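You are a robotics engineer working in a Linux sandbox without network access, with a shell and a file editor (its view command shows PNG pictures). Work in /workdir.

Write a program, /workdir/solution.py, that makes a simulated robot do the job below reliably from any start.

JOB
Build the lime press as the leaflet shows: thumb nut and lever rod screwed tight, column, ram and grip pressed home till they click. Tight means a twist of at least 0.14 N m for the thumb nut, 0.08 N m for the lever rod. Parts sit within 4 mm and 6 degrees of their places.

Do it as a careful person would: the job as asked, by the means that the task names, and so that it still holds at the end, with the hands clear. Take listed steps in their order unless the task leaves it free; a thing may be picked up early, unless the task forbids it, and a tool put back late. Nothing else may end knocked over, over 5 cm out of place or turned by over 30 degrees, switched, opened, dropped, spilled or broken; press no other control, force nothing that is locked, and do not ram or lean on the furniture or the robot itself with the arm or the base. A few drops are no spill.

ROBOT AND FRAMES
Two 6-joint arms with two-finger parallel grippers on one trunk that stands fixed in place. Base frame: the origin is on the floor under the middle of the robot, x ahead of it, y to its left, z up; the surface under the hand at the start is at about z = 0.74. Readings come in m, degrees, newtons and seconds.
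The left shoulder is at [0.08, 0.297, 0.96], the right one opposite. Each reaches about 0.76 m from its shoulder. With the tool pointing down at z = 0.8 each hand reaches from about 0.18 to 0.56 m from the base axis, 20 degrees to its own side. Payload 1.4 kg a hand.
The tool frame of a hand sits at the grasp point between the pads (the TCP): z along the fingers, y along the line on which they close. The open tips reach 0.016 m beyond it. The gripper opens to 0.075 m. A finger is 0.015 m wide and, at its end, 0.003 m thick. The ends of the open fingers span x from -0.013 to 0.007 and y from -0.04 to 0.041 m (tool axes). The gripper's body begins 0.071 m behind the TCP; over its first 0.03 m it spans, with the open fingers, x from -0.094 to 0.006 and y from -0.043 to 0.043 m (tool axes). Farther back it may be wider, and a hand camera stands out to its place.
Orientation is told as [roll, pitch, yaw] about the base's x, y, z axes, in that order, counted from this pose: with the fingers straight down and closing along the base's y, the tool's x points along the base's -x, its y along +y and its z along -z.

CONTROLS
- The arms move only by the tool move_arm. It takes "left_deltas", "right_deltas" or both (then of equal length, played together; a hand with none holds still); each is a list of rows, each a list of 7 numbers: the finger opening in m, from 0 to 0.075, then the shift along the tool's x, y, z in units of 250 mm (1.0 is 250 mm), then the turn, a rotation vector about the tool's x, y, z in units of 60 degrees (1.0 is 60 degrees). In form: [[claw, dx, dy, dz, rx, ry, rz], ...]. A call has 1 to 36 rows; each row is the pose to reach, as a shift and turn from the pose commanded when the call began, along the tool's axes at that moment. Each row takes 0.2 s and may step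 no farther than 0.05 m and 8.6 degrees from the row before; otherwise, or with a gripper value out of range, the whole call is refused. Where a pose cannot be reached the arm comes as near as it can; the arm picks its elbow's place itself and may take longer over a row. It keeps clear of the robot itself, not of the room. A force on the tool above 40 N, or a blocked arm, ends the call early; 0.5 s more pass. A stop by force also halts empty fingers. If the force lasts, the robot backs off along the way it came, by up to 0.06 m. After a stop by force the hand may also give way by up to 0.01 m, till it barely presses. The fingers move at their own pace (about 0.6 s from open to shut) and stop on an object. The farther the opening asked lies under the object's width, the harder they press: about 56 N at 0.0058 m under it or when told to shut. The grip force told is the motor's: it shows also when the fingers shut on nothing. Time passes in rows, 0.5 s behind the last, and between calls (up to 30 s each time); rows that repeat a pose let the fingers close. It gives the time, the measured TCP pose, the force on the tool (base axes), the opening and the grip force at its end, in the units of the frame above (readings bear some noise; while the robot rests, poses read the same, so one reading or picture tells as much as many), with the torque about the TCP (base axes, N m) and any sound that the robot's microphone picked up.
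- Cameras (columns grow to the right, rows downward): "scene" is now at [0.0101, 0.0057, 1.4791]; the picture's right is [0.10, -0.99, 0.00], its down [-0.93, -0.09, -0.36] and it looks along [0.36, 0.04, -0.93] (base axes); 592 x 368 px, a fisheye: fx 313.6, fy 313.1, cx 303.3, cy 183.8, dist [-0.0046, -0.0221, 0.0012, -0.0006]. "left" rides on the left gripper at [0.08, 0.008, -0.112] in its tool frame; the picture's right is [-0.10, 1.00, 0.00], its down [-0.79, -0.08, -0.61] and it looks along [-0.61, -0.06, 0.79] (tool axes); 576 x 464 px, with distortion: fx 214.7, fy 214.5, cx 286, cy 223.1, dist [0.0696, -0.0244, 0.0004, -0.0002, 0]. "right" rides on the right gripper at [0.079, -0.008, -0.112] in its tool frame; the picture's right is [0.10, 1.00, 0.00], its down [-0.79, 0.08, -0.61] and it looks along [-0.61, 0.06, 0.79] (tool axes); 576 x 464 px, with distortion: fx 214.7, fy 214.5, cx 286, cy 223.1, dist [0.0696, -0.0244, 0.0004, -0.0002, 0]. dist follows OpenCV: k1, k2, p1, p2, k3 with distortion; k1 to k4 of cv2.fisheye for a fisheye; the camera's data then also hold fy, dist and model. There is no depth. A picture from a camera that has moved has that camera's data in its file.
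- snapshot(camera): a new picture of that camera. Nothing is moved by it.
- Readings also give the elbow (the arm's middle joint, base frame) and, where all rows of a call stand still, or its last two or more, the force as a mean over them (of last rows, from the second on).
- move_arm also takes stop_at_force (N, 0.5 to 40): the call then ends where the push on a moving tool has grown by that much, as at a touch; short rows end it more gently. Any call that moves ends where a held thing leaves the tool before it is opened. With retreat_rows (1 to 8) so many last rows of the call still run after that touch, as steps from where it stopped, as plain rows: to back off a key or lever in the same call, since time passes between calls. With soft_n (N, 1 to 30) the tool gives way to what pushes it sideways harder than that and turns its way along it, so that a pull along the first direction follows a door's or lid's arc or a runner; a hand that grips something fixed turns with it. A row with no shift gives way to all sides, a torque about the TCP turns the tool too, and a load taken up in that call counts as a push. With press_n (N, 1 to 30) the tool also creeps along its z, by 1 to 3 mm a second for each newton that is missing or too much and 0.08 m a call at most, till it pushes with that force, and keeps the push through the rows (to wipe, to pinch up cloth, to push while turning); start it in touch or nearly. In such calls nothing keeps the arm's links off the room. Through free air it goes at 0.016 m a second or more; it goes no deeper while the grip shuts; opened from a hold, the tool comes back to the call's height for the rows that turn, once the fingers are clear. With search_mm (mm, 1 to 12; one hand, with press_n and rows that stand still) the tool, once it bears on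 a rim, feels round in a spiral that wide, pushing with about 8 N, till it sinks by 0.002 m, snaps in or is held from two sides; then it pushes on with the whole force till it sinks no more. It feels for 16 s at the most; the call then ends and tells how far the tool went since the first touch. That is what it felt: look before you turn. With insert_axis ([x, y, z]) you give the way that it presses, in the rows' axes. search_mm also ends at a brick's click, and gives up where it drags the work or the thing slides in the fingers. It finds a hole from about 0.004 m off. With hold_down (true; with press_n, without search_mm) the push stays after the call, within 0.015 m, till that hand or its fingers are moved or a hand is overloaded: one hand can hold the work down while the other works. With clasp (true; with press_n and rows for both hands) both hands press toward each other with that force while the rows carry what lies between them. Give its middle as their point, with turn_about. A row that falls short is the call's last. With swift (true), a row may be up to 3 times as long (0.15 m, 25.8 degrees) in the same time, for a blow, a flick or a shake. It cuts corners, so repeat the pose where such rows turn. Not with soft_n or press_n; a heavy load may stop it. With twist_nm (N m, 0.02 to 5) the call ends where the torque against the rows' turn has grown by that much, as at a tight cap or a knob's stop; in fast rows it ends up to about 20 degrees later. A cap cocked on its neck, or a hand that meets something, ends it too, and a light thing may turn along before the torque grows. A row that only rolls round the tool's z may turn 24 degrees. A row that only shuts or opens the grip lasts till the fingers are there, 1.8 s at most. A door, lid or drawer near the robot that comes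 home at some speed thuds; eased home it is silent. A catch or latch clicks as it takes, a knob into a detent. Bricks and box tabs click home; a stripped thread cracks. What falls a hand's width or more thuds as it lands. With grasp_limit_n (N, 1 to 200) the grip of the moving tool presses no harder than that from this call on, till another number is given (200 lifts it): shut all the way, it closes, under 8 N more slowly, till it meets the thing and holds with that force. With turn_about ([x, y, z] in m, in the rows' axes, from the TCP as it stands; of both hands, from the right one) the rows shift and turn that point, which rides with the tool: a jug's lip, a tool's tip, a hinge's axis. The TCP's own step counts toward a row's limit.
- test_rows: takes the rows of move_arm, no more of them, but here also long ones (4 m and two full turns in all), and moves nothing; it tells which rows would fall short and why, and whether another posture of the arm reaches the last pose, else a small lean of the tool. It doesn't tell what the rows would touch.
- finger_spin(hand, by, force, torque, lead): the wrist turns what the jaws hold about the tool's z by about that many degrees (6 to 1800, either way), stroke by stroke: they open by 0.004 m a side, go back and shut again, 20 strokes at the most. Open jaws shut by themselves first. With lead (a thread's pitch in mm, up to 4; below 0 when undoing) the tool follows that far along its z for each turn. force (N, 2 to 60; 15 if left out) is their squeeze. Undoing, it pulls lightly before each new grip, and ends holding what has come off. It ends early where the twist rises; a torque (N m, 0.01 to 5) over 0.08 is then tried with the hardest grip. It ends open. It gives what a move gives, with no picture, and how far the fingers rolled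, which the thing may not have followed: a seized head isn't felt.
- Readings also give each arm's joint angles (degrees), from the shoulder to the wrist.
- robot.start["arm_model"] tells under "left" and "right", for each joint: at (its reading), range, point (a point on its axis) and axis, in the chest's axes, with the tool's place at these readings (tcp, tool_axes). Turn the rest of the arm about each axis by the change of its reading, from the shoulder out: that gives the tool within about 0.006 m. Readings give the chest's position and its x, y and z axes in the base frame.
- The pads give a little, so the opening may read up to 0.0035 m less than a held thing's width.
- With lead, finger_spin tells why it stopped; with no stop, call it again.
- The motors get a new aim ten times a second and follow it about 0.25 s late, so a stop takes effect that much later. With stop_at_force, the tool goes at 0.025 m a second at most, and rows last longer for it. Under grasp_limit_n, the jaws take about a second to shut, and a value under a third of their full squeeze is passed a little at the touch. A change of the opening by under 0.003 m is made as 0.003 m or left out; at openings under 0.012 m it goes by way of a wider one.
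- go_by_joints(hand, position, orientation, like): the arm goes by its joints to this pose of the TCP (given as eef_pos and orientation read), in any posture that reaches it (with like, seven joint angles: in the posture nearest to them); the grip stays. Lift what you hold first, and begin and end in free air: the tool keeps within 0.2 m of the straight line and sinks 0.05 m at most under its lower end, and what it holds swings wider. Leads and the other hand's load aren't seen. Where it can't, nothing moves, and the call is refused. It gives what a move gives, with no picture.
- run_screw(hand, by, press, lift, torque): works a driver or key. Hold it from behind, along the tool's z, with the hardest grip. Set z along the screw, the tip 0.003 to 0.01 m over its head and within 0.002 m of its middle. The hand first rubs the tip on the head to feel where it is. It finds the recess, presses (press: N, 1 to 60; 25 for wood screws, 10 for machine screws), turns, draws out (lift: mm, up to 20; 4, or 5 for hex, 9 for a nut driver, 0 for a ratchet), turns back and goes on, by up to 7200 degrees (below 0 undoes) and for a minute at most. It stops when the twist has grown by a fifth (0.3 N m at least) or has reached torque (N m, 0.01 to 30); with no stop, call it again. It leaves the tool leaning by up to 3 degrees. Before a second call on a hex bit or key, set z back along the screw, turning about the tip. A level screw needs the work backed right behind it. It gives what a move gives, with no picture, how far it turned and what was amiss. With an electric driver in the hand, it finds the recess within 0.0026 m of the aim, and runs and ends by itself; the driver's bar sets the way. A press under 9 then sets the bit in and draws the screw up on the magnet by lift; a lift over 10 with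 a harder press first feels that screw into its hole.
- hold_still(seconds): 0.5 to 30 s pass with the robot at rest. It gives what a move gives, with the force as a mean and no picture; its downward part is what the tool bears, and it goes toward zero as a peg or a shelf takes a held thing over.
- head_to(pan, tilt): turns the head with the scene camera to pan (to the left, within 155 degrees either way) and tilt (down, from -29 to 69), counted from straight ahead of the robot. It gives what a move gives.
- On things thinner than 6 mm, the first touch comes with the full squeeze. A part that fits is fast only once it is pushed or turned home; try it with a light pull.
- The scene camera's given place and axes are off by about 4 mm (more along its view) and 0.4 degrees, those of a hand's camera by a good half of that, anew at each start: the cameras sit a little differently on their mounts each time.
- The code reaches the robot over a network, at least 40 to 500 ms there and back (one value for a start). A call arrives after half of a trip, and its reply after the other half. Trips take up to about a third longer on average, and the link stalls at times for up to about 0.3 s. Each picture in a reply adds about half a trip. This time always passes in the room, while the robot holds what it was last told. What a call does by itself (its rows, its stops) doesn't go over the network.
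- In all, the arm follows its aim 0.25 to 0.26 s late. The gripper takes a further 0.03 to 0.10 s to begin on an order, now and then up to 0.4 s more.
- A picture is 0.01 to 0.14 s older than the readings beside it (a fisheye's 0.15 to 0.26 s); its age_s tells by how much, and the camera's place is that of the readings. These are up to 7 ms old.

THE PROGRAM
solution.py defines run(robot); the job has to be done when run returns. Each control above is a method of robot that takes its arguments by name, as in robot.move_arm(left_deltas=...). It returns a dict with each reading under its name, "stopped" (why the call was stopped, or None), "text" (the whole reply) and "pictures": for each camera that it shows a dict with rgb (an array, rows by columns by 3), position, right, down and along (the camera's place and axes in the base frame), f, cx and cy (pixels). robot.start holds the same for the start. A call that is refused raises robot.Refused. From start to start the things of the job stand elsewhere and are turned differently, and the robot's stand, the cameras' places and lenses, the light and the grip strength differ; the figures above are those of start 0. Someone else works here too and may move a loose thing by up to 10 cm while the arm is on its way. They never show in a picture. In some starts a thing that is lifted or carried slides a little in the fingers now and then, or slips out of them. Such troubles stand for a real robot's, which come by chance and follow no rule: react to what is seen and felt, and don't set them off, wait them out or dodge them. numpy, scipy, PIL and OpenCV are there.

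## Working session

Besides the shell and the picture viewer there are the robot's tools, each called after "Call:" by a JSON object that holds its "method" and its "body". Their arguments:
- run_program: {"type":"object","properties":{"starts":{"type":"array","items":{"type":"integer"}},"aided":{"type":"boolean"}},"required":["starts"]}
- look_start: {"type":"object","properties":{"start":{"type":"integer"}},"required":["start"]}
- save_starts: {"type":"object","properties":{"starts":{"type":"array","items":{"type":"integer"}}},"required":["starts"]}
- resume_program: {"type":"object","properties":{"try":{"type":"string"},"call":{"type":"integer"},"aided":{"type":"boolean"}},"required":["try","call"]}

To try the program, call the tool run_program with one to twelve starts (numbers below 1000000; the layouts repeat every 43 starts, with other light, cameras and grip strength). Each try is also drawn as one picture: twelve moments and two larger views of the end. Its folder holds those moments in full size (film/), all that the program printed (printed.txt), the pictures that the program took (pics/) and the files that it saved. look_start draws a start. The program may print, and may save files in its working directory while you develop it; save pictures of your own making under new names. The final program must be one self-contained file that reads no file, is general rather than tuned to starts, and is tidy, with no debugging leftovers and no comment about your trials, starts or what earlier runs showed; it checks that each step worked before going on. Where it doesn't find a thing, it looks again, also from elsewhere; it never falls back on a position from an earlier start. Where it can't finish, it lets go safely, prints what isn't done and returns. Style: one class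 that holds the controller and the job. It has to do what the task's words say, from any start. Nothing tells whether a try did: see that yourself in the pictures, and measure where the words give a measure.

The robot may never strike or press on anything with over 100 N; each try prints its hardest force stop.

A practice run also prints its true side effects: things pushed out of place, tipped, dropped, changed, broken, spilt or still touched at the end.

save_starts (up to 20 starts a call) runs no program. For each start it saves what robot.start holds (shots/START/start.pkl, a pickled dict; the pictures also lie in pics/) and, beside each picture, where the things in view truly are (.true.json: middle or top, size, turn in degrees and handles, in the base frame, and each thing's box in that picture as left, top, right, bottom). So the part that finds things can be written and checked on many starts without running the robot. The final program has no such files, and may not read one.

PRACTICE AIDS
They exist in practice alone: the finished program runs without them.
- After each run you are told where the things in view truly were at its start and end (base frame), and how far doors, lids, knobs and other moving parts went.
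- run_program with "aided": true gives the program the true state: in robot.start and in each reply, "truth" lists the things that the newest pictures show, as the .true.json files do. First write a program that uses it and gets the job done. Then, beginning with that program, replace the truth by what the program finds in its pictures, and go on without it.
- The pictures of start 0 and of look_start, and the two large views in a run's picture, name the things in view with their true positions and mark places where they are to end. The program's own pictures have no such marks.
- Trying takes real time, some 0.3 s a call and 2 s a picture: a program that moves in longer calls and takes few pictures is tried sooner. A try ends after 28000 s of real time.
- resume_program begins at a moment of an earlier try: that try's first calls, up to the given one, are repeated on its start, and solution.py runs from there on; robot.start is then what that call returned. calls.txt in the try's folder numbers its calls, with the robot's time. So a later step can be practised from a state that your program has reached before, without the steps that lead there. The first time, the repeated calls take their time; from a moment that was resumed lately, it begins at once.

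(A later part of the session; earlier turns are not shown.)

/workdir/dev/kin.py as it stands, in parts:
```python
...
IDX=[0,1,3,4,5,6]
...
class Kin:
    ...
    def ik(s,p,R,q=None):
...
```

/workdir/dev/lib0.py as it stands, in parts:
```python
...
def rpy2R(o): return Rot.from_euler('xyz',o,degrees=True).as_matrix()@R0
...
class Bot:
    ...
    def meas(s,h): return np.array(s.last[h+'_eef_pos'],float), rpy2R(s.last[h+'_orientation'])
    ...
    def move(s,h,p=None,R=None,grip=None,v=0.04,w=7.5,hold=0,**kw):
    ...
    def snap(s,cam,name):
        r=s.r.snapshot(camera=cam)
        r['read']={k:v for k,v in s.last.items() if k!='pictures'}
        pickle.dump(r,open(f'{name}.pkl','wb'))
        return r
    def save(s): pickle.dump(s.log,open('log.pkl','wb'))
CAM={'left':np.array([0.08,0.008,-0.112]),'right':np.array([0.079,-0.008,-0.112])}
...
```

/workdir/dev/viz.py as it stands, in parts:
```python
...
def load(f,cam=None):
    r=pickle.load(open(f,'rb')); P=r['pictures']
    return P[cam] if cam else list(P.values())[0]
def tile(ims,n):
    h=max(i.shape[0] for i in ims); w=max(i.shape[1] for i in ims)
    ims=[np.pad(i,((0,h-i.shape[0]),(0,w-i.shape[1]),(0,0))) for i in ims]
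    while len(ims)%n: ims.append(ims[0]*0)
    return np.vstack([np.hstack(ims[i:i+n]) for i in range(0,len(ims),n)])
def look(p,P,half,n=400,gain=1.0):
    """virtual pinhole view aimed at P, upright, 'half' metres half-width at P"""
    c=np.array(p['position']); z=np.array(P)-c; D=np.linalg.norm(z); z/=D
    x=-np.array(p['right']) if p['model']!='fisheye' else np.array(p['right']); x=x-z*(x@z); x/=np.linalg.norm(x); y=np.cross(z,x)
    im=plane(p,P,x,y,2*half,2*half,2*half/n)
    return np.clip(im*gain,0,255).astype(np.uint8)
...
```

View /workdir/tmp/a.png

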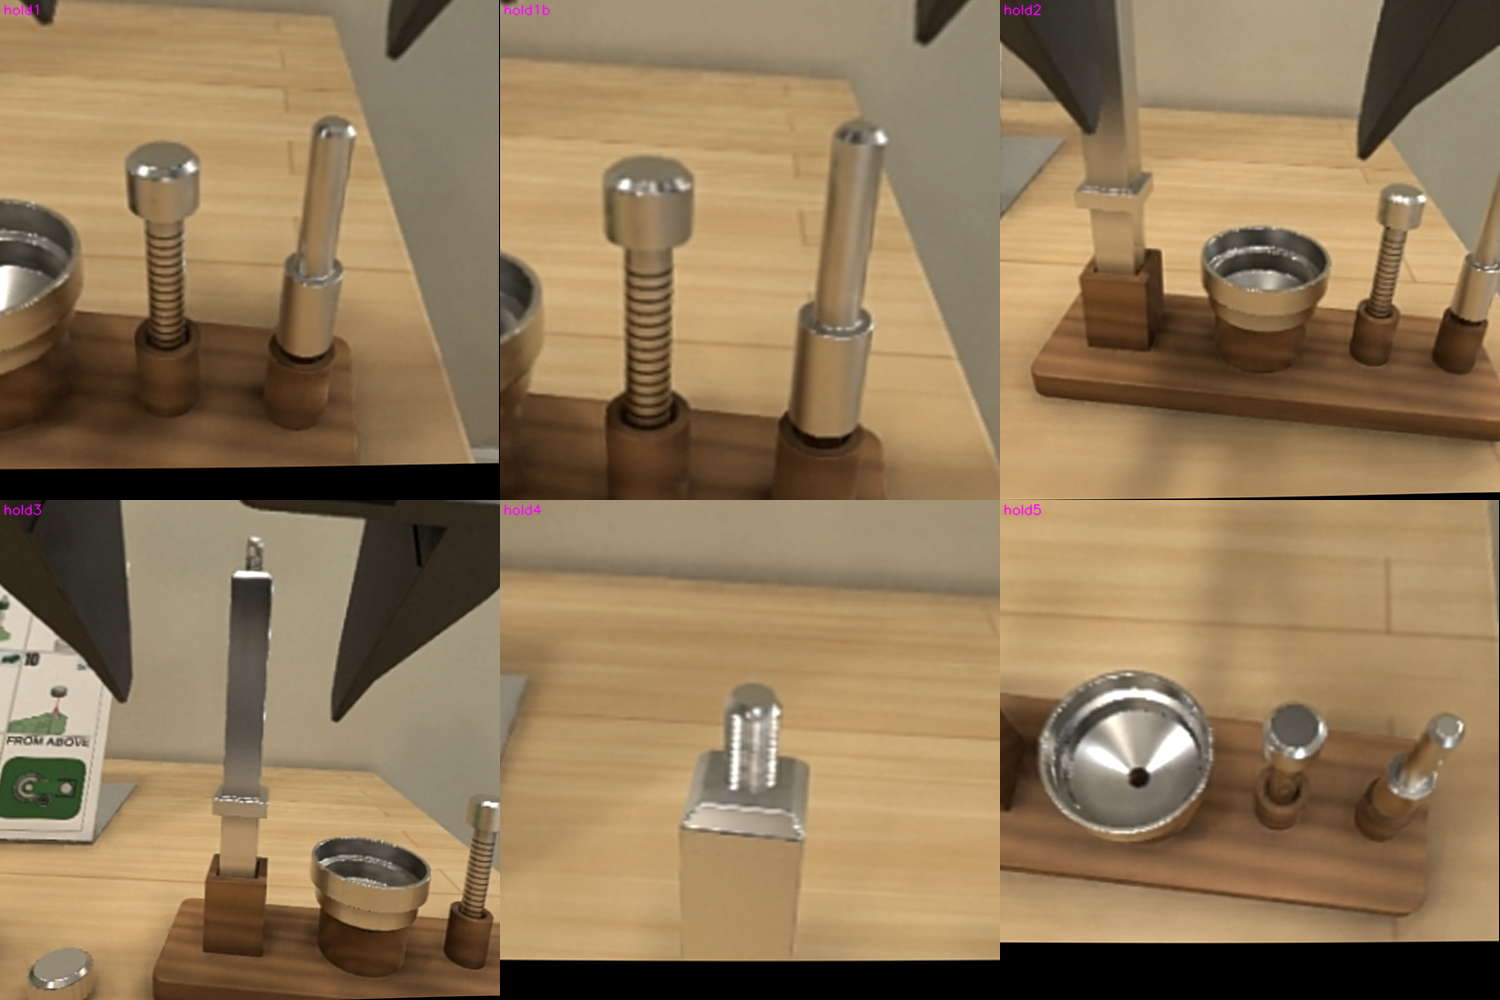

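View /workdir/tmp/b.png

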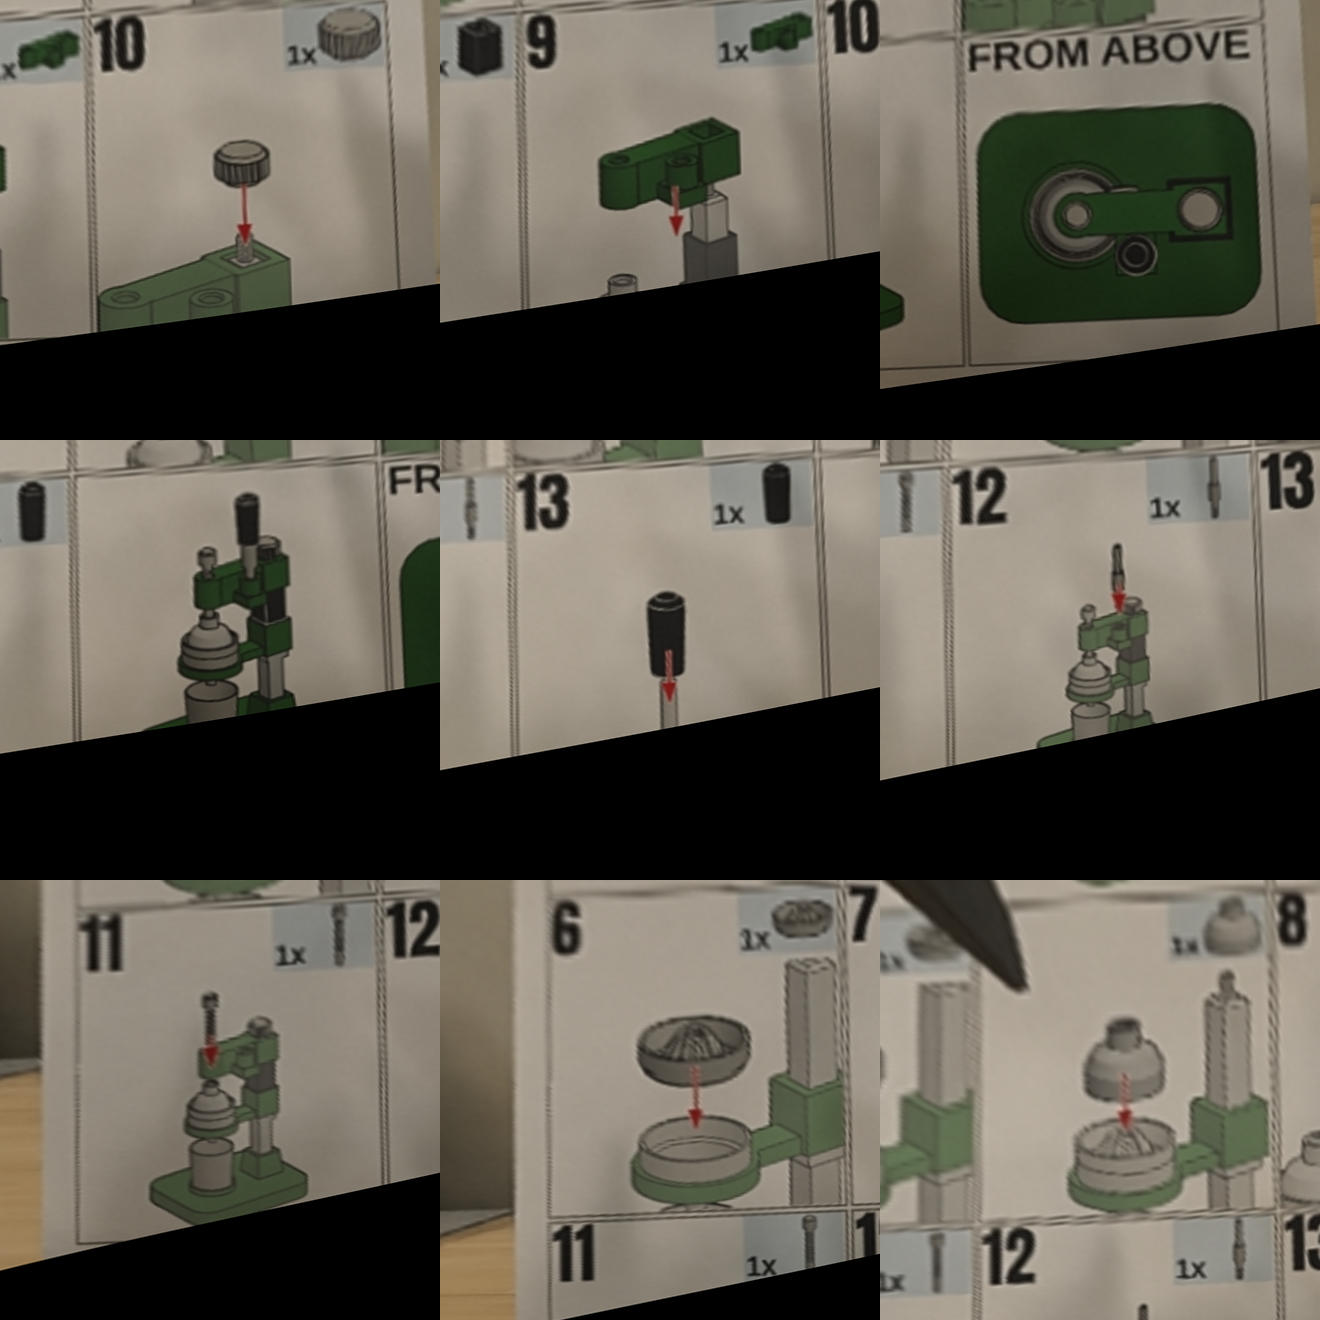

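```bash
cd /workdir
cat > dev/geo.py <<'EOF'
import numpy as np, cv2
from scipy.spatial.transform import Rotation
from scipy.ndimage import gaussian_filter1d, maximum_filter1d
MM=0.001
def pose(xyz=(0,0,0),rot=None):
    T=np.eye(4); T[:3,3]=xyz
    if rot is not None: T[:3,:3]=rot
    return T
def rotvec(v):
    t=np.sqrt(v[0]**2+v[1]**2+v[2]**2)
    if t<1e-12: return np.eye(3)
    x,y,z=v[0]/t,v[1]/t,v[2]/t
    k=np.array([[0,-z,y],[z,0,-x],[-y,x,0]])
    return np.eye(3)+np.sin(t)*k+(1-np.cos(t))*k@k
def rz(deg): return rotvec((0,0,np.radians(deg)))
def twist(v): return pose(v[:3],rotvec(v[3:]))
def inv(T):
    return pose(-T[:3,:3].T@T[:3,3],T[:3,:3].T)
def apply(T,P): return P@T[:3,:3].T+T[:3,3]
def project(p,c):
    z=np.maximum(c[...,2],1e-3); x,y=c[...,0]/z,c[...,1]/z; r2=x*x+y*y; d=p['dist']
    if p['model']=='fisheye':
        r=np.sqrt(r2)+1e-9; t=np.arctan(r); t2=t*t
        s=t*(1+t2*(d[0]+t2*(d[1]+t2*(d[2]+t2*d[3]))))/r; u,v=x*s,y*s
    else:
        r2=np.minimum(r2,3.2); s=1+r2*(d[0]+r2*(d[1]+r2*d[4]))
        u=x*s+2*d[2]*x*y+d[3]*(r2+2*x*x); v=y*s+d[2]*(r2+2*y*y)+2*d[3]*x*y
    return np.stack([u*p['f']+p['cx'],v*p['fy']+p['cy']],-1)
def cam_pose(p):
    return pose(p['position'],Rotation.from_matrix(np.array([p['right'],p['down'],p['along']]).T).as_matrix())
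# ---- shapes (mm)
STEP=2.0
def line(a,b,n=None):
    a,b=np.array(a,float),np.array(b,float); L=np.linalg.norm(b-a); n=n or max(2,int(round(L/STEP))-1)
    t=(np.arange(n)+1)/(n+1)
    return np.hstack([a+t[:,None]*(b-a),np.tile((b-a)/L,(n,1))])
def circle(x,y,r,z,a0=0,a1=360,n=None):
    n=n or max(4,int(np.radians(a1-a0)*r/STEP)); a=np.radians(a0+(a1-a0)*(np.arange(n)+.5)/n); c,s=np.cos(a),np.sin(a)
    return np.stack([x+r*c,y+r*s,z+0*a,-s,c,0*a],1)
def rect(x,y,hx,hy,z,r=0,n=None):
    out=[]
    for k,(sx,sy) in enumerate(((1,1),(-1,1),(-1,-1),(1,-1))):
        if r: out.append(circle(x+sx*(hx-r),y+sy*(hy-r),r,z,90*k,90*k+90,n=n))
        out.append(line((x-hx+r,y+sy*hy,z),(x+hx-r,y+sy*hy,z),n) if k%2==0 else line((x+sx*hx,y-hy+r,z),(x+sx*hx,y+hy-r,z),n))
    return np.vstack(out)
def corners(x,y,h0,h1,z0,z1,n=None):
    return np.vstack([line((x+a*h0,y+b*h0,z0),(x+a*h1,y+b*h1,z1),n) for a in(-1,1) for b in(-1,1)])
def box(x,y,hx,hy,z0,z1,taper=0): return (0,x,y,hx,hy,z0,z1,taper/(z1-z0))
def cone(x,y,r0,r1,z0,z1): return (1,x,y,r0,r0,z0,z1,(r0-r1)/(z1-z0))
def outline(s,eye,n=None):
    _,x,y,r,_,z0,z1,k=s
    d=eye[:2]-(x,y); rho=np.hypot(*d); c=(r-k*(eye[2]-z0))/max(rho,1e-9)
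    if abs(c)>=1: return np.zeros((0,6))
    r1=r-k*(z1-z0); out=[]
    for a in np.arctan2(d[1],d[0])+np.array([-1,1])*np.arccos(c):
        out.append(line((x+r*np.cos(a),y+r*np.sin(a),z0),(x+r1*np.cos(a),y+r1*np.sin(a),z1),n))
    return np.vstack(out)
def hidden(P,eye,solids,grow=-0.25):
    """which points (mm, part frame) have a solid between them and the eye"""
    D=eye-P; D=np.where(np.abs(D)<1e-9,1e-9,D); out=np.zeros(len(P),bool)
    for kind,x,y,hx,hy,z0,z1,k in solids:
        a,b=(z0-grow-P[:,2])/D[:,2],(z1+grow-P[:,2])/D[:,2]
        lo,hi=np.maximum(np.minimum(a,b),0),np.minimum(np.maximum(a,b),1)
        px,py,sh,dsh=P[:,0]-x,P[:,1]-y,k*(P[:,2]-z0)-grow,k*D[:,2]
        if kind==0:
            for p,d,h in((px,D[:,0],hx),(-px,-D[:,0],hx),(py,D[:,1],hy),(-py,-D[:,1],hy)):
                den=d+dsh; den=np.where(np.abs(den)<1e-9,1e-9,den); t=(h-sh-p)/den
                hi=np.where(den>0,np.minimum(hi,t),hi); lo=np.where(den<0,np.maximum(lo,t),lo)
            out|=lo<hi
        else:
            r=hx-sh; A=D[:,0]**2+D[:,1]**2-dsh**2; B=px*D[:,0]+py*D[:,1]+r*dsh; C=px**2+py**2-r**2
            f=lambda t:(A*t+2*B)*t+C
            t=np.clip(-B/np.where(np.abs(A)<1e-9,1e-9,A),lo,np.maximum(lo,hi))
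            out|=(lo<hi)&(np.minimum(np.minimum(f(lo),f(hi)),f(t))<0)
    return out
def features(rgb):
    f=np.log(cv2.GaussianBlur(rgb.astype(np.float32),(0,0),0.5)+20)
    r,g,b=f[...,0],f[...,1],f[...,2]
    return np.dstack([(r+g+b)/3,1.5*(g-r),1.0*(r-b)])
def profiles(feat,uv,nrm,W,step=0.5):
    s=np.arange(-W-1,W+1+1e-6,step); tan=nrm[:,::-1]*[1,-1]; acc=0
    for o in(-1,0,1):
        m=(uv[:,None]+nrm[:,None]*s[None,:,None]+tan[:,None]*o).astype(np.float32)
        acc=acc+cv2.remap(feat,m[...,0],m[...,1],cv2.INTER_CUBIC,borderMode=cv2.BORDER_REPLICATE)/3
    k=int(round(1/step)); g=(acc[:,k+1:acc.shape[1]-k+1]-acc[:,k-1:-k-1])/(2*step)
    return s[k:-k],g
EOF
cat > dev/metro.py <<'EOF'
"""offline metrology: fit dimensions and camera poses"""
import sys; sys.path.insert(0,'/workdir/dev')
from geo import *; import viz
from scipy.optimize import least_squares
def pts(model,d,eye):
    m=model(d); E=[m['edges']]+[outline(s,eye,8) if len(outline(s,eye,8)) else np.tile([0,0,-1e4,1,0,0],(16,1)) for s in m.get('round',[])]
    return np.vstack(E),m['solids']+m.get('round',[])
def run(model,dims,free,pics,T0,sig=(0.006,0.05),Ws=(10,6,4,3,2,2),verbose=True,init=None,sd=3.0):
    names=list(free); nd=len(names); x=np.r_[[dims[n] for n in names],np.zeros(6*len(pics))]
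    C0=[inv(T0)@cam_pose(p) for p in pics] if init is None else init
    F=[features(p['rgb']) for p in pics]
    def cams(x): return [C0[i]@twist(x[nd+6*i:nd+6*i+6]) for i in range(len(pics))]
    def dd(x): return {**dims,**dict(zip(names,x[:nd]))}
    def uv_of(i,C,d):
        E,S=pts(model,d,C[:3,3]/MM); c=apply(inv(C),E[:,:3]*MM); return E,S,c,project(pics[i],c)
    rng=np.random.default_rng(0)
    def measure(i,x,W):
        C=cams(x)[i]; E,S,c,uv=uv_of(i,C,dd(x))
        t=project(pics[i],apply(inv(C),(E[:,:3]+0.5*E[:,3:])*MM))-uv; t/=np.linalg.norm(t,axis=1)[:,None]+1e-12; n=t[:,::-1]*[1,-1]
        ok=~hidden(E[:,:3],C[:3,3]/MM,S)&(c[:,2]>0.02)&(uv>3).all(1)&(uv<np.array(pics[i]['rgb'].shape[1::-1])-4).all(1)
        s,g=profiles(F[i],uv[ok],n[ok],W); return np.flatnonzero(ok),uv[ok],n[ok],s,np.linalg.norm(g,axis=2),c[ok]
    if init is None:
      for i in range(len(pics)):
       for rep,sc in enumerate((1,0.3)):
        idx,uv,n,s,G,c=measure(i,x,24)
        J=np.stack([((project(pics[i],apply(inv(twist(e*1e-4)),c))-uv)*n).sum(1)/1e-4 for e in np.eye(6)],1)
        Rr=G/(G+0.05); mu=np.zeros(6); L=np.diag([sig[0]]*3+[sig[1]]*3)*sc; Lp=np.diag(L).copy()
        for sm in(6,4,3,2,1.5,1,1,0.5):
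            Rs=gaussian_filter1d(maximum_filter1d(Rr,int(sm)+1,axis=1),sm,axis=1)
            Z=mu+rng.standard_normal((3000,6))@L.T; k=np.clip(np.round((Z@J.T-s[0])/0.5).astype(int),0,len(s)-1)
            sco=Rs[np.arange(len(uv)),k].mean(1)-0.002*((Z/Lp)**2).sum(1); el=Z[np.argsort(-sco)[:120]]; mu=el.mean(0); L=np.linalg.cholesky(np.cov(el.T)*1.5+1e-14*np.eye(6))
        C0[i]=C0[i]@twist(mu)
    x0=x.copy()
    for W in Ws:
        obs=[]
        for i in range(len(pics)):
            idx,uv,n,s,G,c=measure(i,x,W)
            sc=G*np.exp(-0.5*(s/W*1.5)**2); pk=np.zeros_like(G,bool); pk[:,1:-1]=(G[:,1:-1]>=G[:,:-2])&(G[:,1:-1]>G[:,2:])
            k=np.argmax(sc*pk,1); r=np.arange(len(k)); good=pk[r,k]&(G[r,k]>0.012); k=np.clip(k,1,len(s)-2)
            a,b,cc=G[r,k-1],G[r,k],G[r,k+1]; off=s[k]+0.5*np.clip(0.5*(a-cc)/(a-2*b+cc-1e-12),-.5,.5)
            w=b/(b+0.04); obs.append((idx[good],(uv+n*off[:,None])[good],n[good],w[good]))
        def res(x):
            out=[]; d=dd(x)
            for i,C in enumerate(cams(x)):
                idx,q,n,w=obs[i]; out.append(((uv_of(i,C,d)[3][idx]-q)*n).sum(1)*w/0.3)
                out.append(x[nd+6*i:nd+6*i+6]/np.array([sig[0]]*3+[sig[1]]*3))
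            out.append((x[:nd]-x0[:nd])/sd); return np.concatenate(out)
        o=least_squares(res,x,loss='cauchy',f_scale=max(1,W/3),x_scale=np.r_[[1]*nd,([1e-3]*3+[1e-2]*3)*len(pics)],max_nfev=6); x=o.x
    if verbose: print({n:round(float(v),2) for n,v in zip(names,x[:nd])},'med res px',np.median(np.abs(o.fun)).round(2)*0.3)
    return dd(x),cams(x),obs
def draw(model,d,pic,C,P,half,n=500,gain=1.3,obs=None):
    q=dict(pic); q['position']=C[:3,3]; q['right'],q['down'],q['along']=C[:3,:3].T
    P=np.array(P)*MM; im=viz.look(q,P,half*MM,n,gain)
    E,S=pts(model,d,C[:3,3]/MM); E=E[~hidden(E[:,:3],C[:3,3]/MM,S)&(E[:,2]>-1e3)]
    c=C[:3,3]; z=P-c; D=np.linalg.norm(z); z/=D; x=-C[:3,0]; x=x-z*(x@z); x/=np.linalg.norm(x); y=np.cross(z,x)
    v=E[:,:3]*MM-c; u=np.stack([v@x,v@y],1)/(v@z)[:,None]*D/(half*MM)*n/2+n/2-0.5
    for a in u: cv2.circle(im,tuple(np.round(a*8).astype(int)),6,(255,0,255),-1,cv2.LINE_AA,3)
    return im
def err(pic,C,T0):
    Cr=cam_pose(pic); Ct=T0@C
    return ((Ct[:3,3]-Cr[:3,3])*1000).round(1),Rotation.from_matrix(Ct[:3,:3]@Cr[:3,:3].T).as_rotvec(degrees=True).round(2)
EOF
cat > dev/m_base.py <<'EOF'
from metro import *
def base(d):
    cx=d['cx']
    E=[rect(0,0,85-d['ch'],65-d['ch'],d['h'],d['r'],n=16),rect(0,0,85,65,0,d['r'],n=16),rect(cx,0,d['b0'],d['b0'],d['h'],n=12),rect(cx,0,d['b1'],d['b1'],48,n=10),rect(cx,0,d['hole'],d['hole'],48,n=8),
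       corners(cx,0,d['b0'],d['b1'],d['h'],48,n=8),circle(d['rx'],0,d['ro'],d['rh'],n=60),circle(d['rx'],0,d['ri'],d['rh'],n=60),circle(d['rx'],0,d['ro'],d['h'],n=60)]
    r=d['r']
    S=[box(0,0,85-r,65,0,d['h']),box(0,0,85,65-r,0,d['h']),box(cx,0,d['b0'],d['b0'],d['h'],48,d['b0']-d['b1']),cone(d['rx'],0,d['ro'],d['ro'],d['h'],d['rh'])]+[cone(a*(85-r),b*(65-r),r,r,0,d['h']) for a in(-1,1) for b in(-1,1)]
    return dict(edges=np.vstack(E),solids=S)
dims=dict(cx=55,h=18,ch=0,r=25,b0=20,b1=16,hole=11,rx=-20,ro=29,ri=25,rh=23)
if __name__=='__main__':
    pics=[viz.load(f'runs/003_start0/base{i}.pkl') for i in range(4)]
    T0=pose((0.395,-0.07,0.74))
    d,C,obs=run(base,dims,['cx','h','r','b0','b1','hole','rx','ro','ri','rh'],pics,T0)
    for p,c in zip(pics,C): print(err(p,c,T0))
    cv2.imwrite('tmp/a.png',viz.tile([draw(base,d,p,c,(10,0,25),95,600) for p,c in zip(pics,C)],2))
EOF
time python3 dev/m_base.py
```

```text
{'cx': 51.81, 'h': 19.21, 'r': 26.48, 'b0': 18.86, 'b1': 16.06, 'hole': 9.5, 'rx': -24.8, 'ro': 26.1, 'ri': 24.81, 'rh': 25.5} med res px 0.198
(array([0.4, 1.1, 5.2]), array([ 0.43, -0.76, -2.57]))
(array([-0.5,  3.5,  5.9]), array([ 0.3 , -0.1 , -2.52]))
(array([-4.5, -2. ,  5.3]), array([ 1.91, -0.09, -1.77]))
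(array([-7.7,  2.9,  2.9]), array([-0.7 , -2.03,  0.89]))
real	0m4.179s
user	0m7.320s
sys	0m0.177s
```

View /workdir/tmp/a.png

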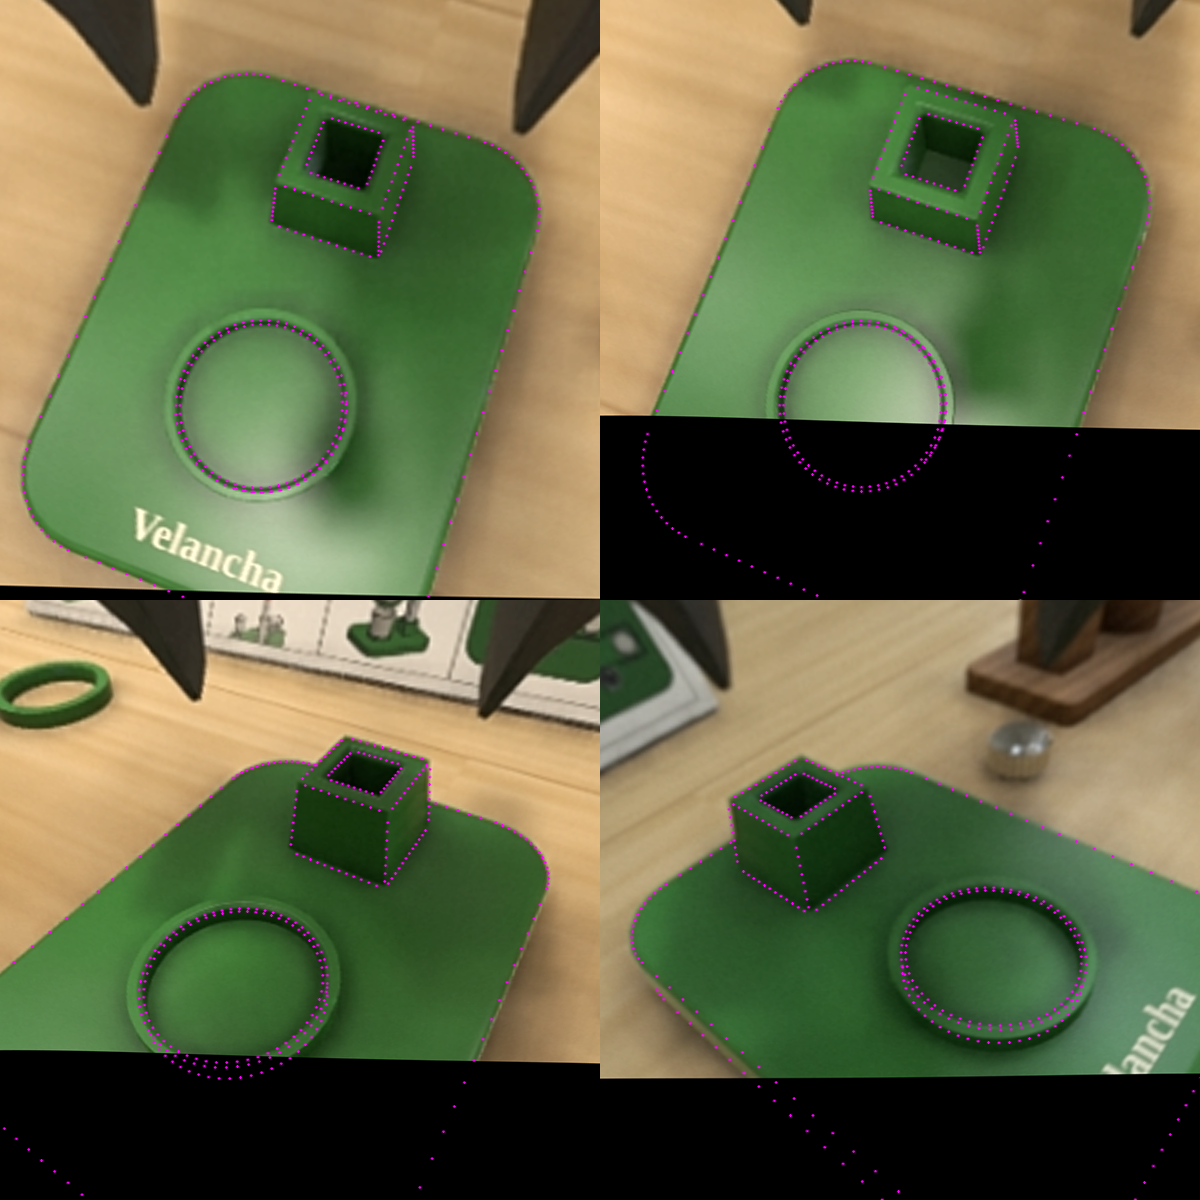

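```bash
cd /workdir; cat > dev/e4.py <<'EOF'
BASE={0:(0.395,-0.07),1:(0.395,0.13),19:(0.49,-0.07)}
def run(robot):
    b=Bot(robot); rng=np.random.default_rng(1)
    T={t['name']:t['centre'] for t in robot.start['truth']}
    B=np.array(T.get('press base',[0.395,-0.07,0.764])); col=np.array(T['square column'])
    home={'left':([0.25,0.42,1.0],rpy2R([0,-20,20])),'right':([0.25,-0.42,1.02],rpy2R([0,-20,-20]))}
    for h in home: b.move(h,*home[h])
    for h in ('left','right'):
        k=Kin(robot.start['arm_model'][h]); sh=np.array([0.06,0.3 if h=='left' else -0.3])
        az0=np.degrees(np.arctan2(B[1]-sh[1],B[0]-sh[0])); n=0
        if h=='right': b.move(h,[0.25,-0.15,1.0],rpy2R([0,-20,20]))
        for it in range(3000):
            pit=rng.uniform(-55,10); az=az0+rng.uniform(-45,45); spin=rng.uniform(-80,80)*(rng.random()<0.4)
            R=rpy2R([0,pit,az])@Rot.from_euler('z',spin,degrees=True).as_matrix(); a=np.radians(rng.uniform(12,24))
            d=np.array([-np.sin(a),rng.uniform(-.2,.2),np.cos(a)]); p=B-R@(CAM[h]+rng.uniform(0.2,0.4)*d)
            ok=True; p0,Rc=b.cmd[h]; rv=Rot.from_matrix(Rc.T@R).as_rotvec(); q=np.radians(np.array(b.last[h+'_joint angles'])[IDX])
            for t in np.linspace(0,1,8)[1:]:
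                pt=p0+t*(p-p0); Rt=Rc@Rot.from_rotvec(rv*t).as_matrix()
                hp=pt+np.array([[0,0,0],CAM[h],[-0.05,0,-0.08],[-0.045,0,-0.17]])@Rt.T
                if hp[:,2].min()<0.845 or hp[:,0].max()>B[0]+0.15 or hp[:,0].min()<0.14 or ((np.hypot(*(hp[:,:2]-col[:2]).T)<0.11)&(hp[:,2]<1.02)).any(): ok=False; break
                q,e=k.ik(pt,Rt,q)
                if e>1e-4 or (q<k.rng[:,0]+0.1).any() or (q>k.rng[:,1]-0.1).any(): ok=False; break
            if not ok: continue
            b.move(h,p,R,hold=1)
            if 'reach' in b.last['text']: b.cmd[h]=b.meas(h)
            b.snap(h,f'{h}{n}'); n+=1
            if n>=(45 if h=='left' else 30): break
        b.move(h,[0.25,0.15 if h=='left' else -0.15,1.02],rpy2R([0,-20,0]))
        b.move(h,*home[h])
    b.save()
EOF
cat dev/lib0.py dev/kin.py dev/e4.py > solution.py
```

```text
(no output)
```

Call:
{"method": "run_program", "body": {"starts": [0,1,19], "aided": true}}

```text
start 0: the program ran to its end; ended at 239 s after 157 calls; force stops 0; side effects: none; picture: runs/005_start0/film.png
truly, at the start (base frame, m): juice cup middle [0.267, 0.058, 0.767], turned -174.0 degrees; ring arm middle [0.465, 0.171, 0.757], turned 47.0 degrees; funnel middle [0.46, -0.33, 0.784], turned -94.0 degrees; strainer cone middle [0.299, 0.305, 0.752], turned 76.0 degrees; pressing dome middle [0.222, -0.294, 0.76], turned 103.0 degrees; spacer sleeve middle [0.22, 0.182, 0.759], turned 22.0 degrees; gear head middle [0.452, 0.318, 0.756], turned -138.0 degrees; square column middle [0.464, -0.264, 0.853], turned -94.0 degrees; thumb nut middle [0.434, -0.185, 0.749], turned -33.0 degrees; ram middle [0.456, -0.384, 0.797], turned -94.0 degrees; lever rod middle [0.453, -0.424, 0.803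], turned -94.0 degrees; lever grip middle [0.305, -0.304, 0.752], turned -88.0 degrees; parts holder middle [0.459, -0.336, 0.767], turned -94.0 degrees; crank middle [0.449, 0.518, 0.762], turned -82.0 degrees; leaflet middle [0.681, 0.079, 0.873], turned -86.0 degrees; steel comb middle [0.549, 0.503, 0.781], turned -90.0 degrees
truly, at the end (base frame, m): juice cup middle [0.267, 0.058, 0.767], turned -174.0 degrees; ring arm middle [0.465, 0.171, 0.757], turned 47.0 degrees; funnel middle [0.46, -0.33, 0.784], turned -94.0 degrees; strainer cone middle [0.299, 0.305, 0.752], turned 76.0 degrees; pressing dome middle [0.222, -0.294, 0.76], turned 103.0 degrees; spacer sleeve middle [0.22, 0.182, 0.759], turned 22.0 degrees; gear head middle [0.452, 0.318, 0.756], turned -138.0 degrees; square column middle [0.464, -0.264, 0.853], turned -94.0 degrees; thumb nut middle [0.434, -0.185, 0.749], turned -33.0 degrees; ram middle [0.456, -0.384, 0.797], turned -94.0 degrees; lever rod middle [0.453, -0.424, 0.803], turned -94.0 degrees; lever grip middle [0.305, -0.304, 0.752], turned -88.0 degrees; crank middle [0.449, 0.518, 0.762], turned -82.0 degrees; parts holder middle [0.459, -0.336, 0.767], turned -94.0 degrees; steel comb middle [0.549, 0.503, 0.781], turned -90.0 degrees; parts holder middle [0.555, 0.56, 0.752], turned -90.0 degrees
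6] None
move right [ 0.3883 -0.1448  0.9706] [ 9.6 -8.3 25.2] err [ 0.8  1.1 -2.7] [-0.5  0.1  0.7] F [4.1, 2.1, 1.9] None
move right [ 0.4087 -0.0844  0.9153] [ 0.   1.4 19.5] err [-0.4 -2.3  1.9] [ 0.7 -0.3  0.2] F [-6.0, -3.8, -1.6] None
move right [ 0.3367 -0.148   0.8973] [-29.9 -20.5  83. ] err [ 1.4 -1.2 -0.4] [-0.4  0.5 -0.8] F [2.2, 1.1, 0.6] None
move right [ 0.3442 -0.0709  0.8623] [  0.  -10.3  67.1] err [ 1.  -5.   1.4] [-0.2 -0.9 -0.1] F [-2.2, -3.8, -0.2] None
move right [ 0.3535 -0.0819  0.8983] [-0.  -6.2 53. ] err [-1.8 -0.1  0.7] [0.6 0.  0.5] F [-3.5, -3.2, -0.8] None
move right [ 0.2824 -0.1432  0.9835] [ -0.  -14.6  57.2] err [2.1 1.3 0.7] [-0.3 -0.4 -0.1] F [1.2, 2.7, 0.0] None
move right [ 0.4069 -0.0885  0.8503] [-7.1  4.1 -6.3] err [-1.2  2.6  3.4] [ 0.6 -0.5  0.4] F [-6.5, -2.7, -1.4] None
move right [ 0.3595 -0.0569  0.9208] [ 0.  -1.6 10.8] err [ 2.8 -2.1 -4.7] [-0.6  0.3 -0.7] F [3.4, 2.9, 0.8] None
move right [ 0.3315 -0.1941  0.9927] [ 35.  -15.1   0.2] err [ 3.1  0.  -3.2] [-0.7  0.  -0.4] F [3.0, 0.4, 0.6] None
move right [ 0.3645 -0.0406  0.9245] [-0.  -2.8 31.1] err [-0.7 -1.4  3. ] [ 0.8 -0.2 -0.2] F [-4.1, -4.1, -1.4] None
move right [ 0.2916 -0.1012  0.9879] [-0.  -8.3 58.8] err [ 2.6  0.3 -4.2] [-0.4  0.  -0.7] F [3.0, 2.2, 1.2] None
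   >> ["right hand out of reach, approached as far as the arm can: row 10 (row 10: the arm would meet the robot's body; short by 0.012 m and 6.0 degrees)"]
move right [ 0.324  -0.0816  0.8466] [  0.  -52.5   1.5] err [-1.2 -0.4 13.8] [-1.5  3.4  4.9] F [1.7, 1.6, 1.1] None
move right [ 0.3615 -0.1489  0.959 ] [  0.  -11.2  48.4] err [-6.  -1.2 -1.3] [-0.6 -0.6 -0.5] F [-4.3, -0.2, -2.2] None
move right [ 0.3765 -0.0229  0.9024] [ 0.   2.5 57.5] err [-1.3 -3.7  0.6] [ 0.3 -0.2 -0.4] F [-4.5, -4.7, -1.5] None
move right [ 0.3012 -0.0295  0.8546] [-15.6 -34.8  32.9] err [-0.6 -1.4 -6.7] [-0.8  0.9  0. ] F [2.0, 2.9, -0.2] None
move right [ 0.3744 -0.115   0.8861] [ -9.9 -32.9  84.9] err [-4.3 -1.  -1.3] [-0.5 -0.5 -0.6] F [-4.1, -0.2, 0.2] None
move right [ 0.4031 -0.0585  0.9112] [ 0.   2.6 79.4] err [-3.7 -3.3 -0.4] [ 0.4  0.  -0.5] F [-4.4, -5.6, -1.1] None
move right [ 0.4042 -0.0706  0.862 ] [ 0.  -2.3  1.8] err [-4.2 -0.3 -7.7] [-0.6  0.8  0.3] F [4.2, 2.9, -0.8] None
move right [ 0.25 -0.15  1.02] [  0. -20.   0.] err [ 0.   0.7 -4.8] [-0.2  0.2 -0.3] F [2.6, 2.5, 3.2] None
move right [ 0.25 -0.42  1.02] [ -0. -20. -20.] err [-8.8  3.3 -3.1] [-0.2  0.4 -0.4] F [-1.2, 1.7, -2.8] None

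start 1: the program ran to its end; ended at 202 s after 157 calls; force stops 0; side effects: none; picture: runs/005_start1/film.png
truly, at the start (base frame, m): juice cup middle [0.234, 0.205, 0.767], turned 20.0 degrees; ring arm middle [0.493, 0.327, 0.757], turned 16.0 degrees; funnel middle [0.412, -0.144, 0.784], turned -109.0 degrees; strainer cone middle [0.266, 0.351, 0.752], turned -40.0 degrees; pressing dome middle [0.295, -0.154, 0.76], turned -21.0 degrees; spacer sleeve middle [0.278, 0.434, 0.759], turned 136.0 degrees; gear head middle [0.374, 0.406, 0.756], turned -19.0 degrees; square column middle [0.433, -0.082, 0.853], turned -109.0 degrees; thumb nut middle [0.53, -0.039, 0.749], turned -128.0 degrees; ram middle [0.395, -0.196, 0.797], turned -109.0 degrees; lever rod middle [0.382, -0.234, 0.803], turned -109.0 degrees; lever grip middle [0.22, -0.035, 0.752], turned 33.0 degrees; parts holder middle [0.41, -0.15, 0.767], turned -109.0 degrees; press base middle [0.395, 0.13, 0.764], turned -90.0 degrees; crank middle [0.449, 0.718, 0.762], turned -82.0 degrees; steel comb middle [0.549, 0.703, 0.781], turned -90.0 degrees
truly, at the end (base frame, m): juice cup middle [0.234, 0.205, 0.767], turned 20.0 degrees; ring arm middle [0.493, 0.327, 0.757], turned 16.0 degrees; funnel middle [0.412, -0.144, 0.784], turned -109.0 degrees; strainer cone middle [0.266, 0.351, 0.752], turned -40.0 degrees; pressing dome middle [0.295, -0.154, 0.76], turned -21.0 degrees; spacer sleeve middle [0.278, 0.434, 0.759], turned 136.0 degrees; gear head middle [0.374, 0.406, 0.756], turned -19.0 degrees; square column middle [0.433, -0.082, 0.853], turned -109.0 degrees; thumb nut middle [0.53, -0.039, 0.749], turned -128.0 degrees; ram middle [0.395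, -0.196, 0.797], turned -109.0 degrees; lever rod middle [0.382, -0.234, 0.803], turned -109.0 degrees; lever grip middle [0.22, -0.035, 0.752], turned 33.0 degrees; press base middle [0.395, 0.13, 0.764], turned -90.0 degrees; parts holder middle [0.41, -0.15, 0.767], turned -109.0 degrees; crank middle [0.449, 0.718, 0.762], turned -82.0 degrees
3  40.5] err [ 1.   1.8 -7.1] [-0.5  0.5 -0.1] F [-1.7, -1.0, -2.3] None
move right [0.3216 0.0281 0.8622] [  0.  -46.4  50.6] err [3.2 0.2 6.8] [ 0.8 -0.5 -0.6] F [1.2, 1.1, 1.7] None
move right [0.3469 0.1137 0.8623] [  0.  -10.3  84.7] err [ 2.  -1.   8.4] [ 0.5 -0.5 -0.6] F [-4.7, -6.8, -0.5] None
move right [0.3099 0.0262 0.9835] [ -0.  -14.6  74.8] err [ 1.9  7.4 -1.7] [ 0.2 -0.2  0.6] F [2.7, 4.6, 2.4] None
move right [0.3309 0.0975 0.8466] [  0.  -52.5  19.1] err [2.4 0.9 6.8] [ 0.6 -0.2  0.3] F [0.6, 0.2, 2.2] None
move right [0.2933 0.1402 0.8546] [-15.6 -34.8  50.5] err [ 1.1 -3.1  4.9] [ 0.6 -0.5 -0.7] F [-2.5, -7.9, -0.2] None
move right [0.2744 0.0836 0.8792] [  0.  -47.3  26.5] err [ 1.4 -0.  -3.5] [-0.8  0.6  0.4] F [1.6, 3.7, 0.5] None
move right [0.3272 0.0584 0.8477] [ 46.3 -24.1 -28.2] err [-0.6  2.7  6.3] [ 0.2 -0.7  0.3] F [-0.6, 0.2, 2.3] None
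move right [0.365  0.0974 0.877 ] [  0.  -18.8  76.3] err [ 0.4 -1.5  3.2] [ 0.9  0.3 -0.6] F [-3.9, -5.3, -1.5] None
move right [ 0.2731 -0.0573  0.8814] [  0.  -51.6  63.1] err [ 1.5  0.  -1.4] [-0.6 -0.1  0.2] F [2.2, 3.2, 0.3] None
move right [0.3104 0.1154 0.9411] [-13.5  -7.4  92. ] err [-1.2 -1.9  3.3] [ 0.8  0.  -0.5] F [-0.2, -3.2, 0.1] None
move right [0.3041 0.0637 0.9425] [  0.  -23.7  23.8] err [-2.4  1.  -4.6] [-0.7  0.6  0.9] F [1.7, 3.9, 1.3] None
move right [0.2968 0.0914 1.0072] [ 12.9 -14.9  -1. ] err [-1.5 -1.   1.8] [ 0.2 -0.4  0.4] F [-0.8, -0.1, -0.5] None
move right [0.4019 0.1038 0.8459] [ 17.6 -15.9  18.5] err [-2.6 -0.9  4.4] [-0.4  0.  -0.1] F [-2.4, -2.2, -0.1] None
move right [0.3308 0.0316 0.8556] [-33.3 -45.3 107.2] err [ 1.9 -1.7 -3.7] [-0.8  0.6 -0.9] F [3.2, 2.0, -0.4] None
move right [0.2958 0.0989 0.9056] [-17.9 -11.8  67.1] err [ 0.7 -1.2  2.4] [0.6 0.1 0.3] F [-2.8, -7.1, -2.3] None
move right [0.3446 0.1291 0.8555] [  4.1 -24.1   5. ] err [-1.1  0.3  5.9] [ 0.3 -0.4  0.5] F [0.8, 2.6, 1.3] None
move right [0.3205 0.089  0.886 ] [ -7.1 -35.1  49.7] err [ 1.6 -2.1 -5.3] [-0.5  0.3 -0.7] F [2.4, 3.6, -0.1] None
move right [0.2431 0.0577 0.9433] [  0.  -29.7  34.5] err [ 0.4 -0.9 -9.3] [-0.9  0.6  0.7] F [1.5, 2.7, -1.3] None
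move right [ 0.325  -0.0139  0.9068] [-38.8 -31.5  96.2] err [-0.3 -0.2 -1.1] [-0.7  0.3 -0.1] F [0.7, 2.9, 0.8] None
move right [ 0.25 -0.15  1.02] [  0. -20.   0.] err [-0.2 -0.7 -4.1] [-0.9  0.4  0.7] F [0.7, 0.3, -0.2] None
move right [ 0.25 -0.42  1.02] [ -0. -20. -20.] err [-4.1  2.7 -3. ] [ 0.3  0.8 -0.2] F [-3.2, 2.4, -4.1] None

start 19: the program ran to its end; ended at 197 s after 157 calls; force stops 0; side effects: none; picture: runs/005_start19/film.png
truly, at the start (base frame, m): juice cup middle [0.625, 0.082, 0.767], turned -177.0 degrees; ring arm middle [0.407, 0.255, 0.757], turned -30.0 degrees; funnel middle [0.581, -0.34, 0.784], turned -74.0 degrees; strainer cone middle [0.461, 0.131, 0.752], turned -5.0 degrees; pressing dome middle [0.362, -0.204, 0.76], turned -174.0 degrees; spacer sleeve middle [0.518, 0.044, 0.759], turned -157.0 degrees; gear head middle [0.334, 0.086, 0.756], turned -95.0 degrees; square column middle [0.564, -0.276, 0.853], turned -74.0 degrees; thumb nut middle [0.396, -0.382, 0.749], turned 157.0 degrees; ram middle [0.596, -0.392, 0.797], turned -74.0 degrees; lever rod middle [0.607, -0.43, 0.803], turned -74.0 degrees; lever grip middle [0.303, -0.098, 0.752], turned 100.0 degrees; press base middle [0.495, -0.07, 0.764], turned -90.0 degrees; parts holder middle [0.583, -0.346, 0.767], turned -74.0 degrees
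truly, at the end (base frame, m): juice cup middle [0.625, 0.082, 0.767], turned -177.0 degrees; ring arm middle [0.407, 0.255, 0.757], turned -30.0 degrees; funnel middle [0.581, -0.34, 0.784], turned -74.0 degrees; strainer cone middle [0.461, 0.131, 0.752], turned -5.0 degrees; pressing dome middle [0.362, -0.204, 0.76], turned -174.0 degrees; spacer sleeve middle [0.518, 0.044, 0.759], turned -157.0 degrees; gear head middle [0.334, 0.086, 0.756], turned -95.0 degrees; square column middle [0.564, -0.276, 0.853], turned -74.0 degrees; thumb nut middle [0.396, -0.382, 0.749], turned 157.0 degrees; ram middle [0.596, -0.392, 0.797], turned -74.0 degrees; lever rod middle [0.607, -0.43, 0.803], turned -74.0 degrees; lever grip middle [0.303, -0.098, 0.752], turned 100.0 degrees; crank middle [0.549, 0.518, 0.762], turned -82.0 degrees; bearing block middle [0.55, 0.625, 0.752], turned -84.0 degrees; parts holder middle [0.583, -0.346, 0.767], turned -74.0 degrees
7, -3.8, -1.6] None
move right [ 0.3748 -0.1298  0.9835] [  0.  -14.6  50.6] err [ 0.8  0.1 -2.6] [-0.3  0.  -0.3] F [3.2, 2.2, 1.3] None
move right [ 0.4176 -0.186   0.9927] [ 35.  -15.1  -6.4] err [ 1.3 -0.7 -3.3] [-0.8  0.3  0.3] F [2.9, 0.5, 1.6] None
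move right [ 0.3887 -0.0891  0.9879] [ 0.  -8.3 52.2] err [-0.8 -1.1  1.1] [ 0.6 -0.1 -0.6] F [-4.4, -2.4, -2.6] None
move right [ 0.4232 -0.0733  0.8466] [ -0.  -52.5  -5.1] err [ 0.4 -0.2  5.5] [ 0.2 -0.1  0.4] F [-0.3, 0.4, 1.1] None
move right [ 0.4526 -0.1445  0.959 ] [  0.  -11.2  41.8] err [-4.2 -0.2  1.6] [-0.  -0.2 -0.4] F [-5.4, -1.6, -1.6] None
move right [ 0.2861 -0.0699  0.8975] [  3.9 -52.2 -12.3] err [2.2 5.  5.7] [1.4 0.1 0.5] F [0.4, -0.9, 1.2] None
move right [ 0.4065 -0.019   0.8546] [-15.6 -34.8  26.3] err [-1.4  0.3  2.4] [ 0.5 -0.5 -0.4] F [-3.2, -2.1, 0.9] None
move right [ 0.2883 -0.0823  0.9172] [  0.  -40.9  12.5] err [3.1 5.6 0.8] [ 0.3 -0.2  0.1] F [2.8, 1.6, -0.3] None
move right [ 0.4934 -0.177   0.9744] [-17.4  -9.2 105.2] err [-1.7  0.3  3. ] [-0.  -0.2 -0.1] F [-4.0, -0.5, -3.0] None
move right [ 0.366  -0.0628  0.8792] [ -0.  -47.3   2.3] err [2.  1.2 4.2] [ 0.5 -0.3  0.4] F [0.9, 0.3, 1.7] None
move right [ 0.3153 -0.0572  0.9638] [  0.  -31.   -5.4] err [-0.9 -3.5 -3.9] [-0.9  0.4 -0. ] F [-1.1, -1.6, -1.1] None
move right [ 0.492  -0.1296  0.8812] [ -0.  -34.3  50.6] err [-2.  -0.4  0.5] [-0.2 -0.2 -0.7] F [-3.8, -1.2, -0.2] None
move right [ 0.4038 -0.1075  0.8477] [ 46.3 -24.1 -52.4] err [ 0.8 -1.3 -3.1] [-0.4  0.5  0.2] F [1.9, -0.5, -2.0] None
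move right [ 0.4543 -0.0875  0.877 ] [  0.  -18.8  52. ] err [-0.7 -2.5  2.5] [ 0.4 -0.1 -0.8] F [-3.4, -2.6, -0.1] None
move right [ 0.4814 -0.0569  0.8991] [ 0.  -8.5 27.1] err [ 0.8 -2.2  5.6] [ 0.7 -0.3  0.2] F [-4.4, -3.0, -1.6] None
move right [ 0.307  -0.1909  0.8814] [ -0.  -51.6  38.9] err [ 2.9 -1.   3.2] [ 0.1 -0.3 -0.4] F [2.8, 2.5, 0.5] None
move right [ 0.4062 -0.1502  0.8979] [  0.  -39.2  63. ] err [-2.5 -3.7 -1.2] [-0.1 -0.  -1. ] F [-4.8, -1.1, -1.3] None
move right [ 0.4085 -0.1976  0.9863] [  0.  -23.6  69.7] err [-2.8  1.9 -1.7] [ 0.5  0.4 -0.1] F [-4.7, -0.4, -2.6] None
move right [ 0.4461 -0.1271  0.896 ] [  0.  -29.9  62.6] err [ 1.  -1.3  8. ] [ 0.2 -0.6  0.3] F [1.8, 0.3, 1.4] None
move right [ 0.25 -0.15  1.02] [  0. -20.   0.] err [-1.  -0.8 -4.3] [-0.3  0.4  0.3] F [1.1, -0.9, -2.8] None
move right [ 0.25 -0.42  1.02] [ -0. -20. -20.] err [-3.1  2.7 -0.8] [ 0.3  0.4 -0.2] F [-2.2, 2.1, -3.9] None
```

```bash
cd /workdir; ls runs; for d in runs/*_start*; do echo $d $(ls $d/*.pkl | wc -l) $(grep -c reach $d/printed.txt); done
```

```text
002_start0
003_start0
004_start0
005_start0
005_start1
005_start19
runs/002_start0 13 0
runs/003_start0 29 0
runs/004_start0 16 4
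runs/005_start0 76 1
runs/005_start1 76 2
runs/005_start19 76 0
```

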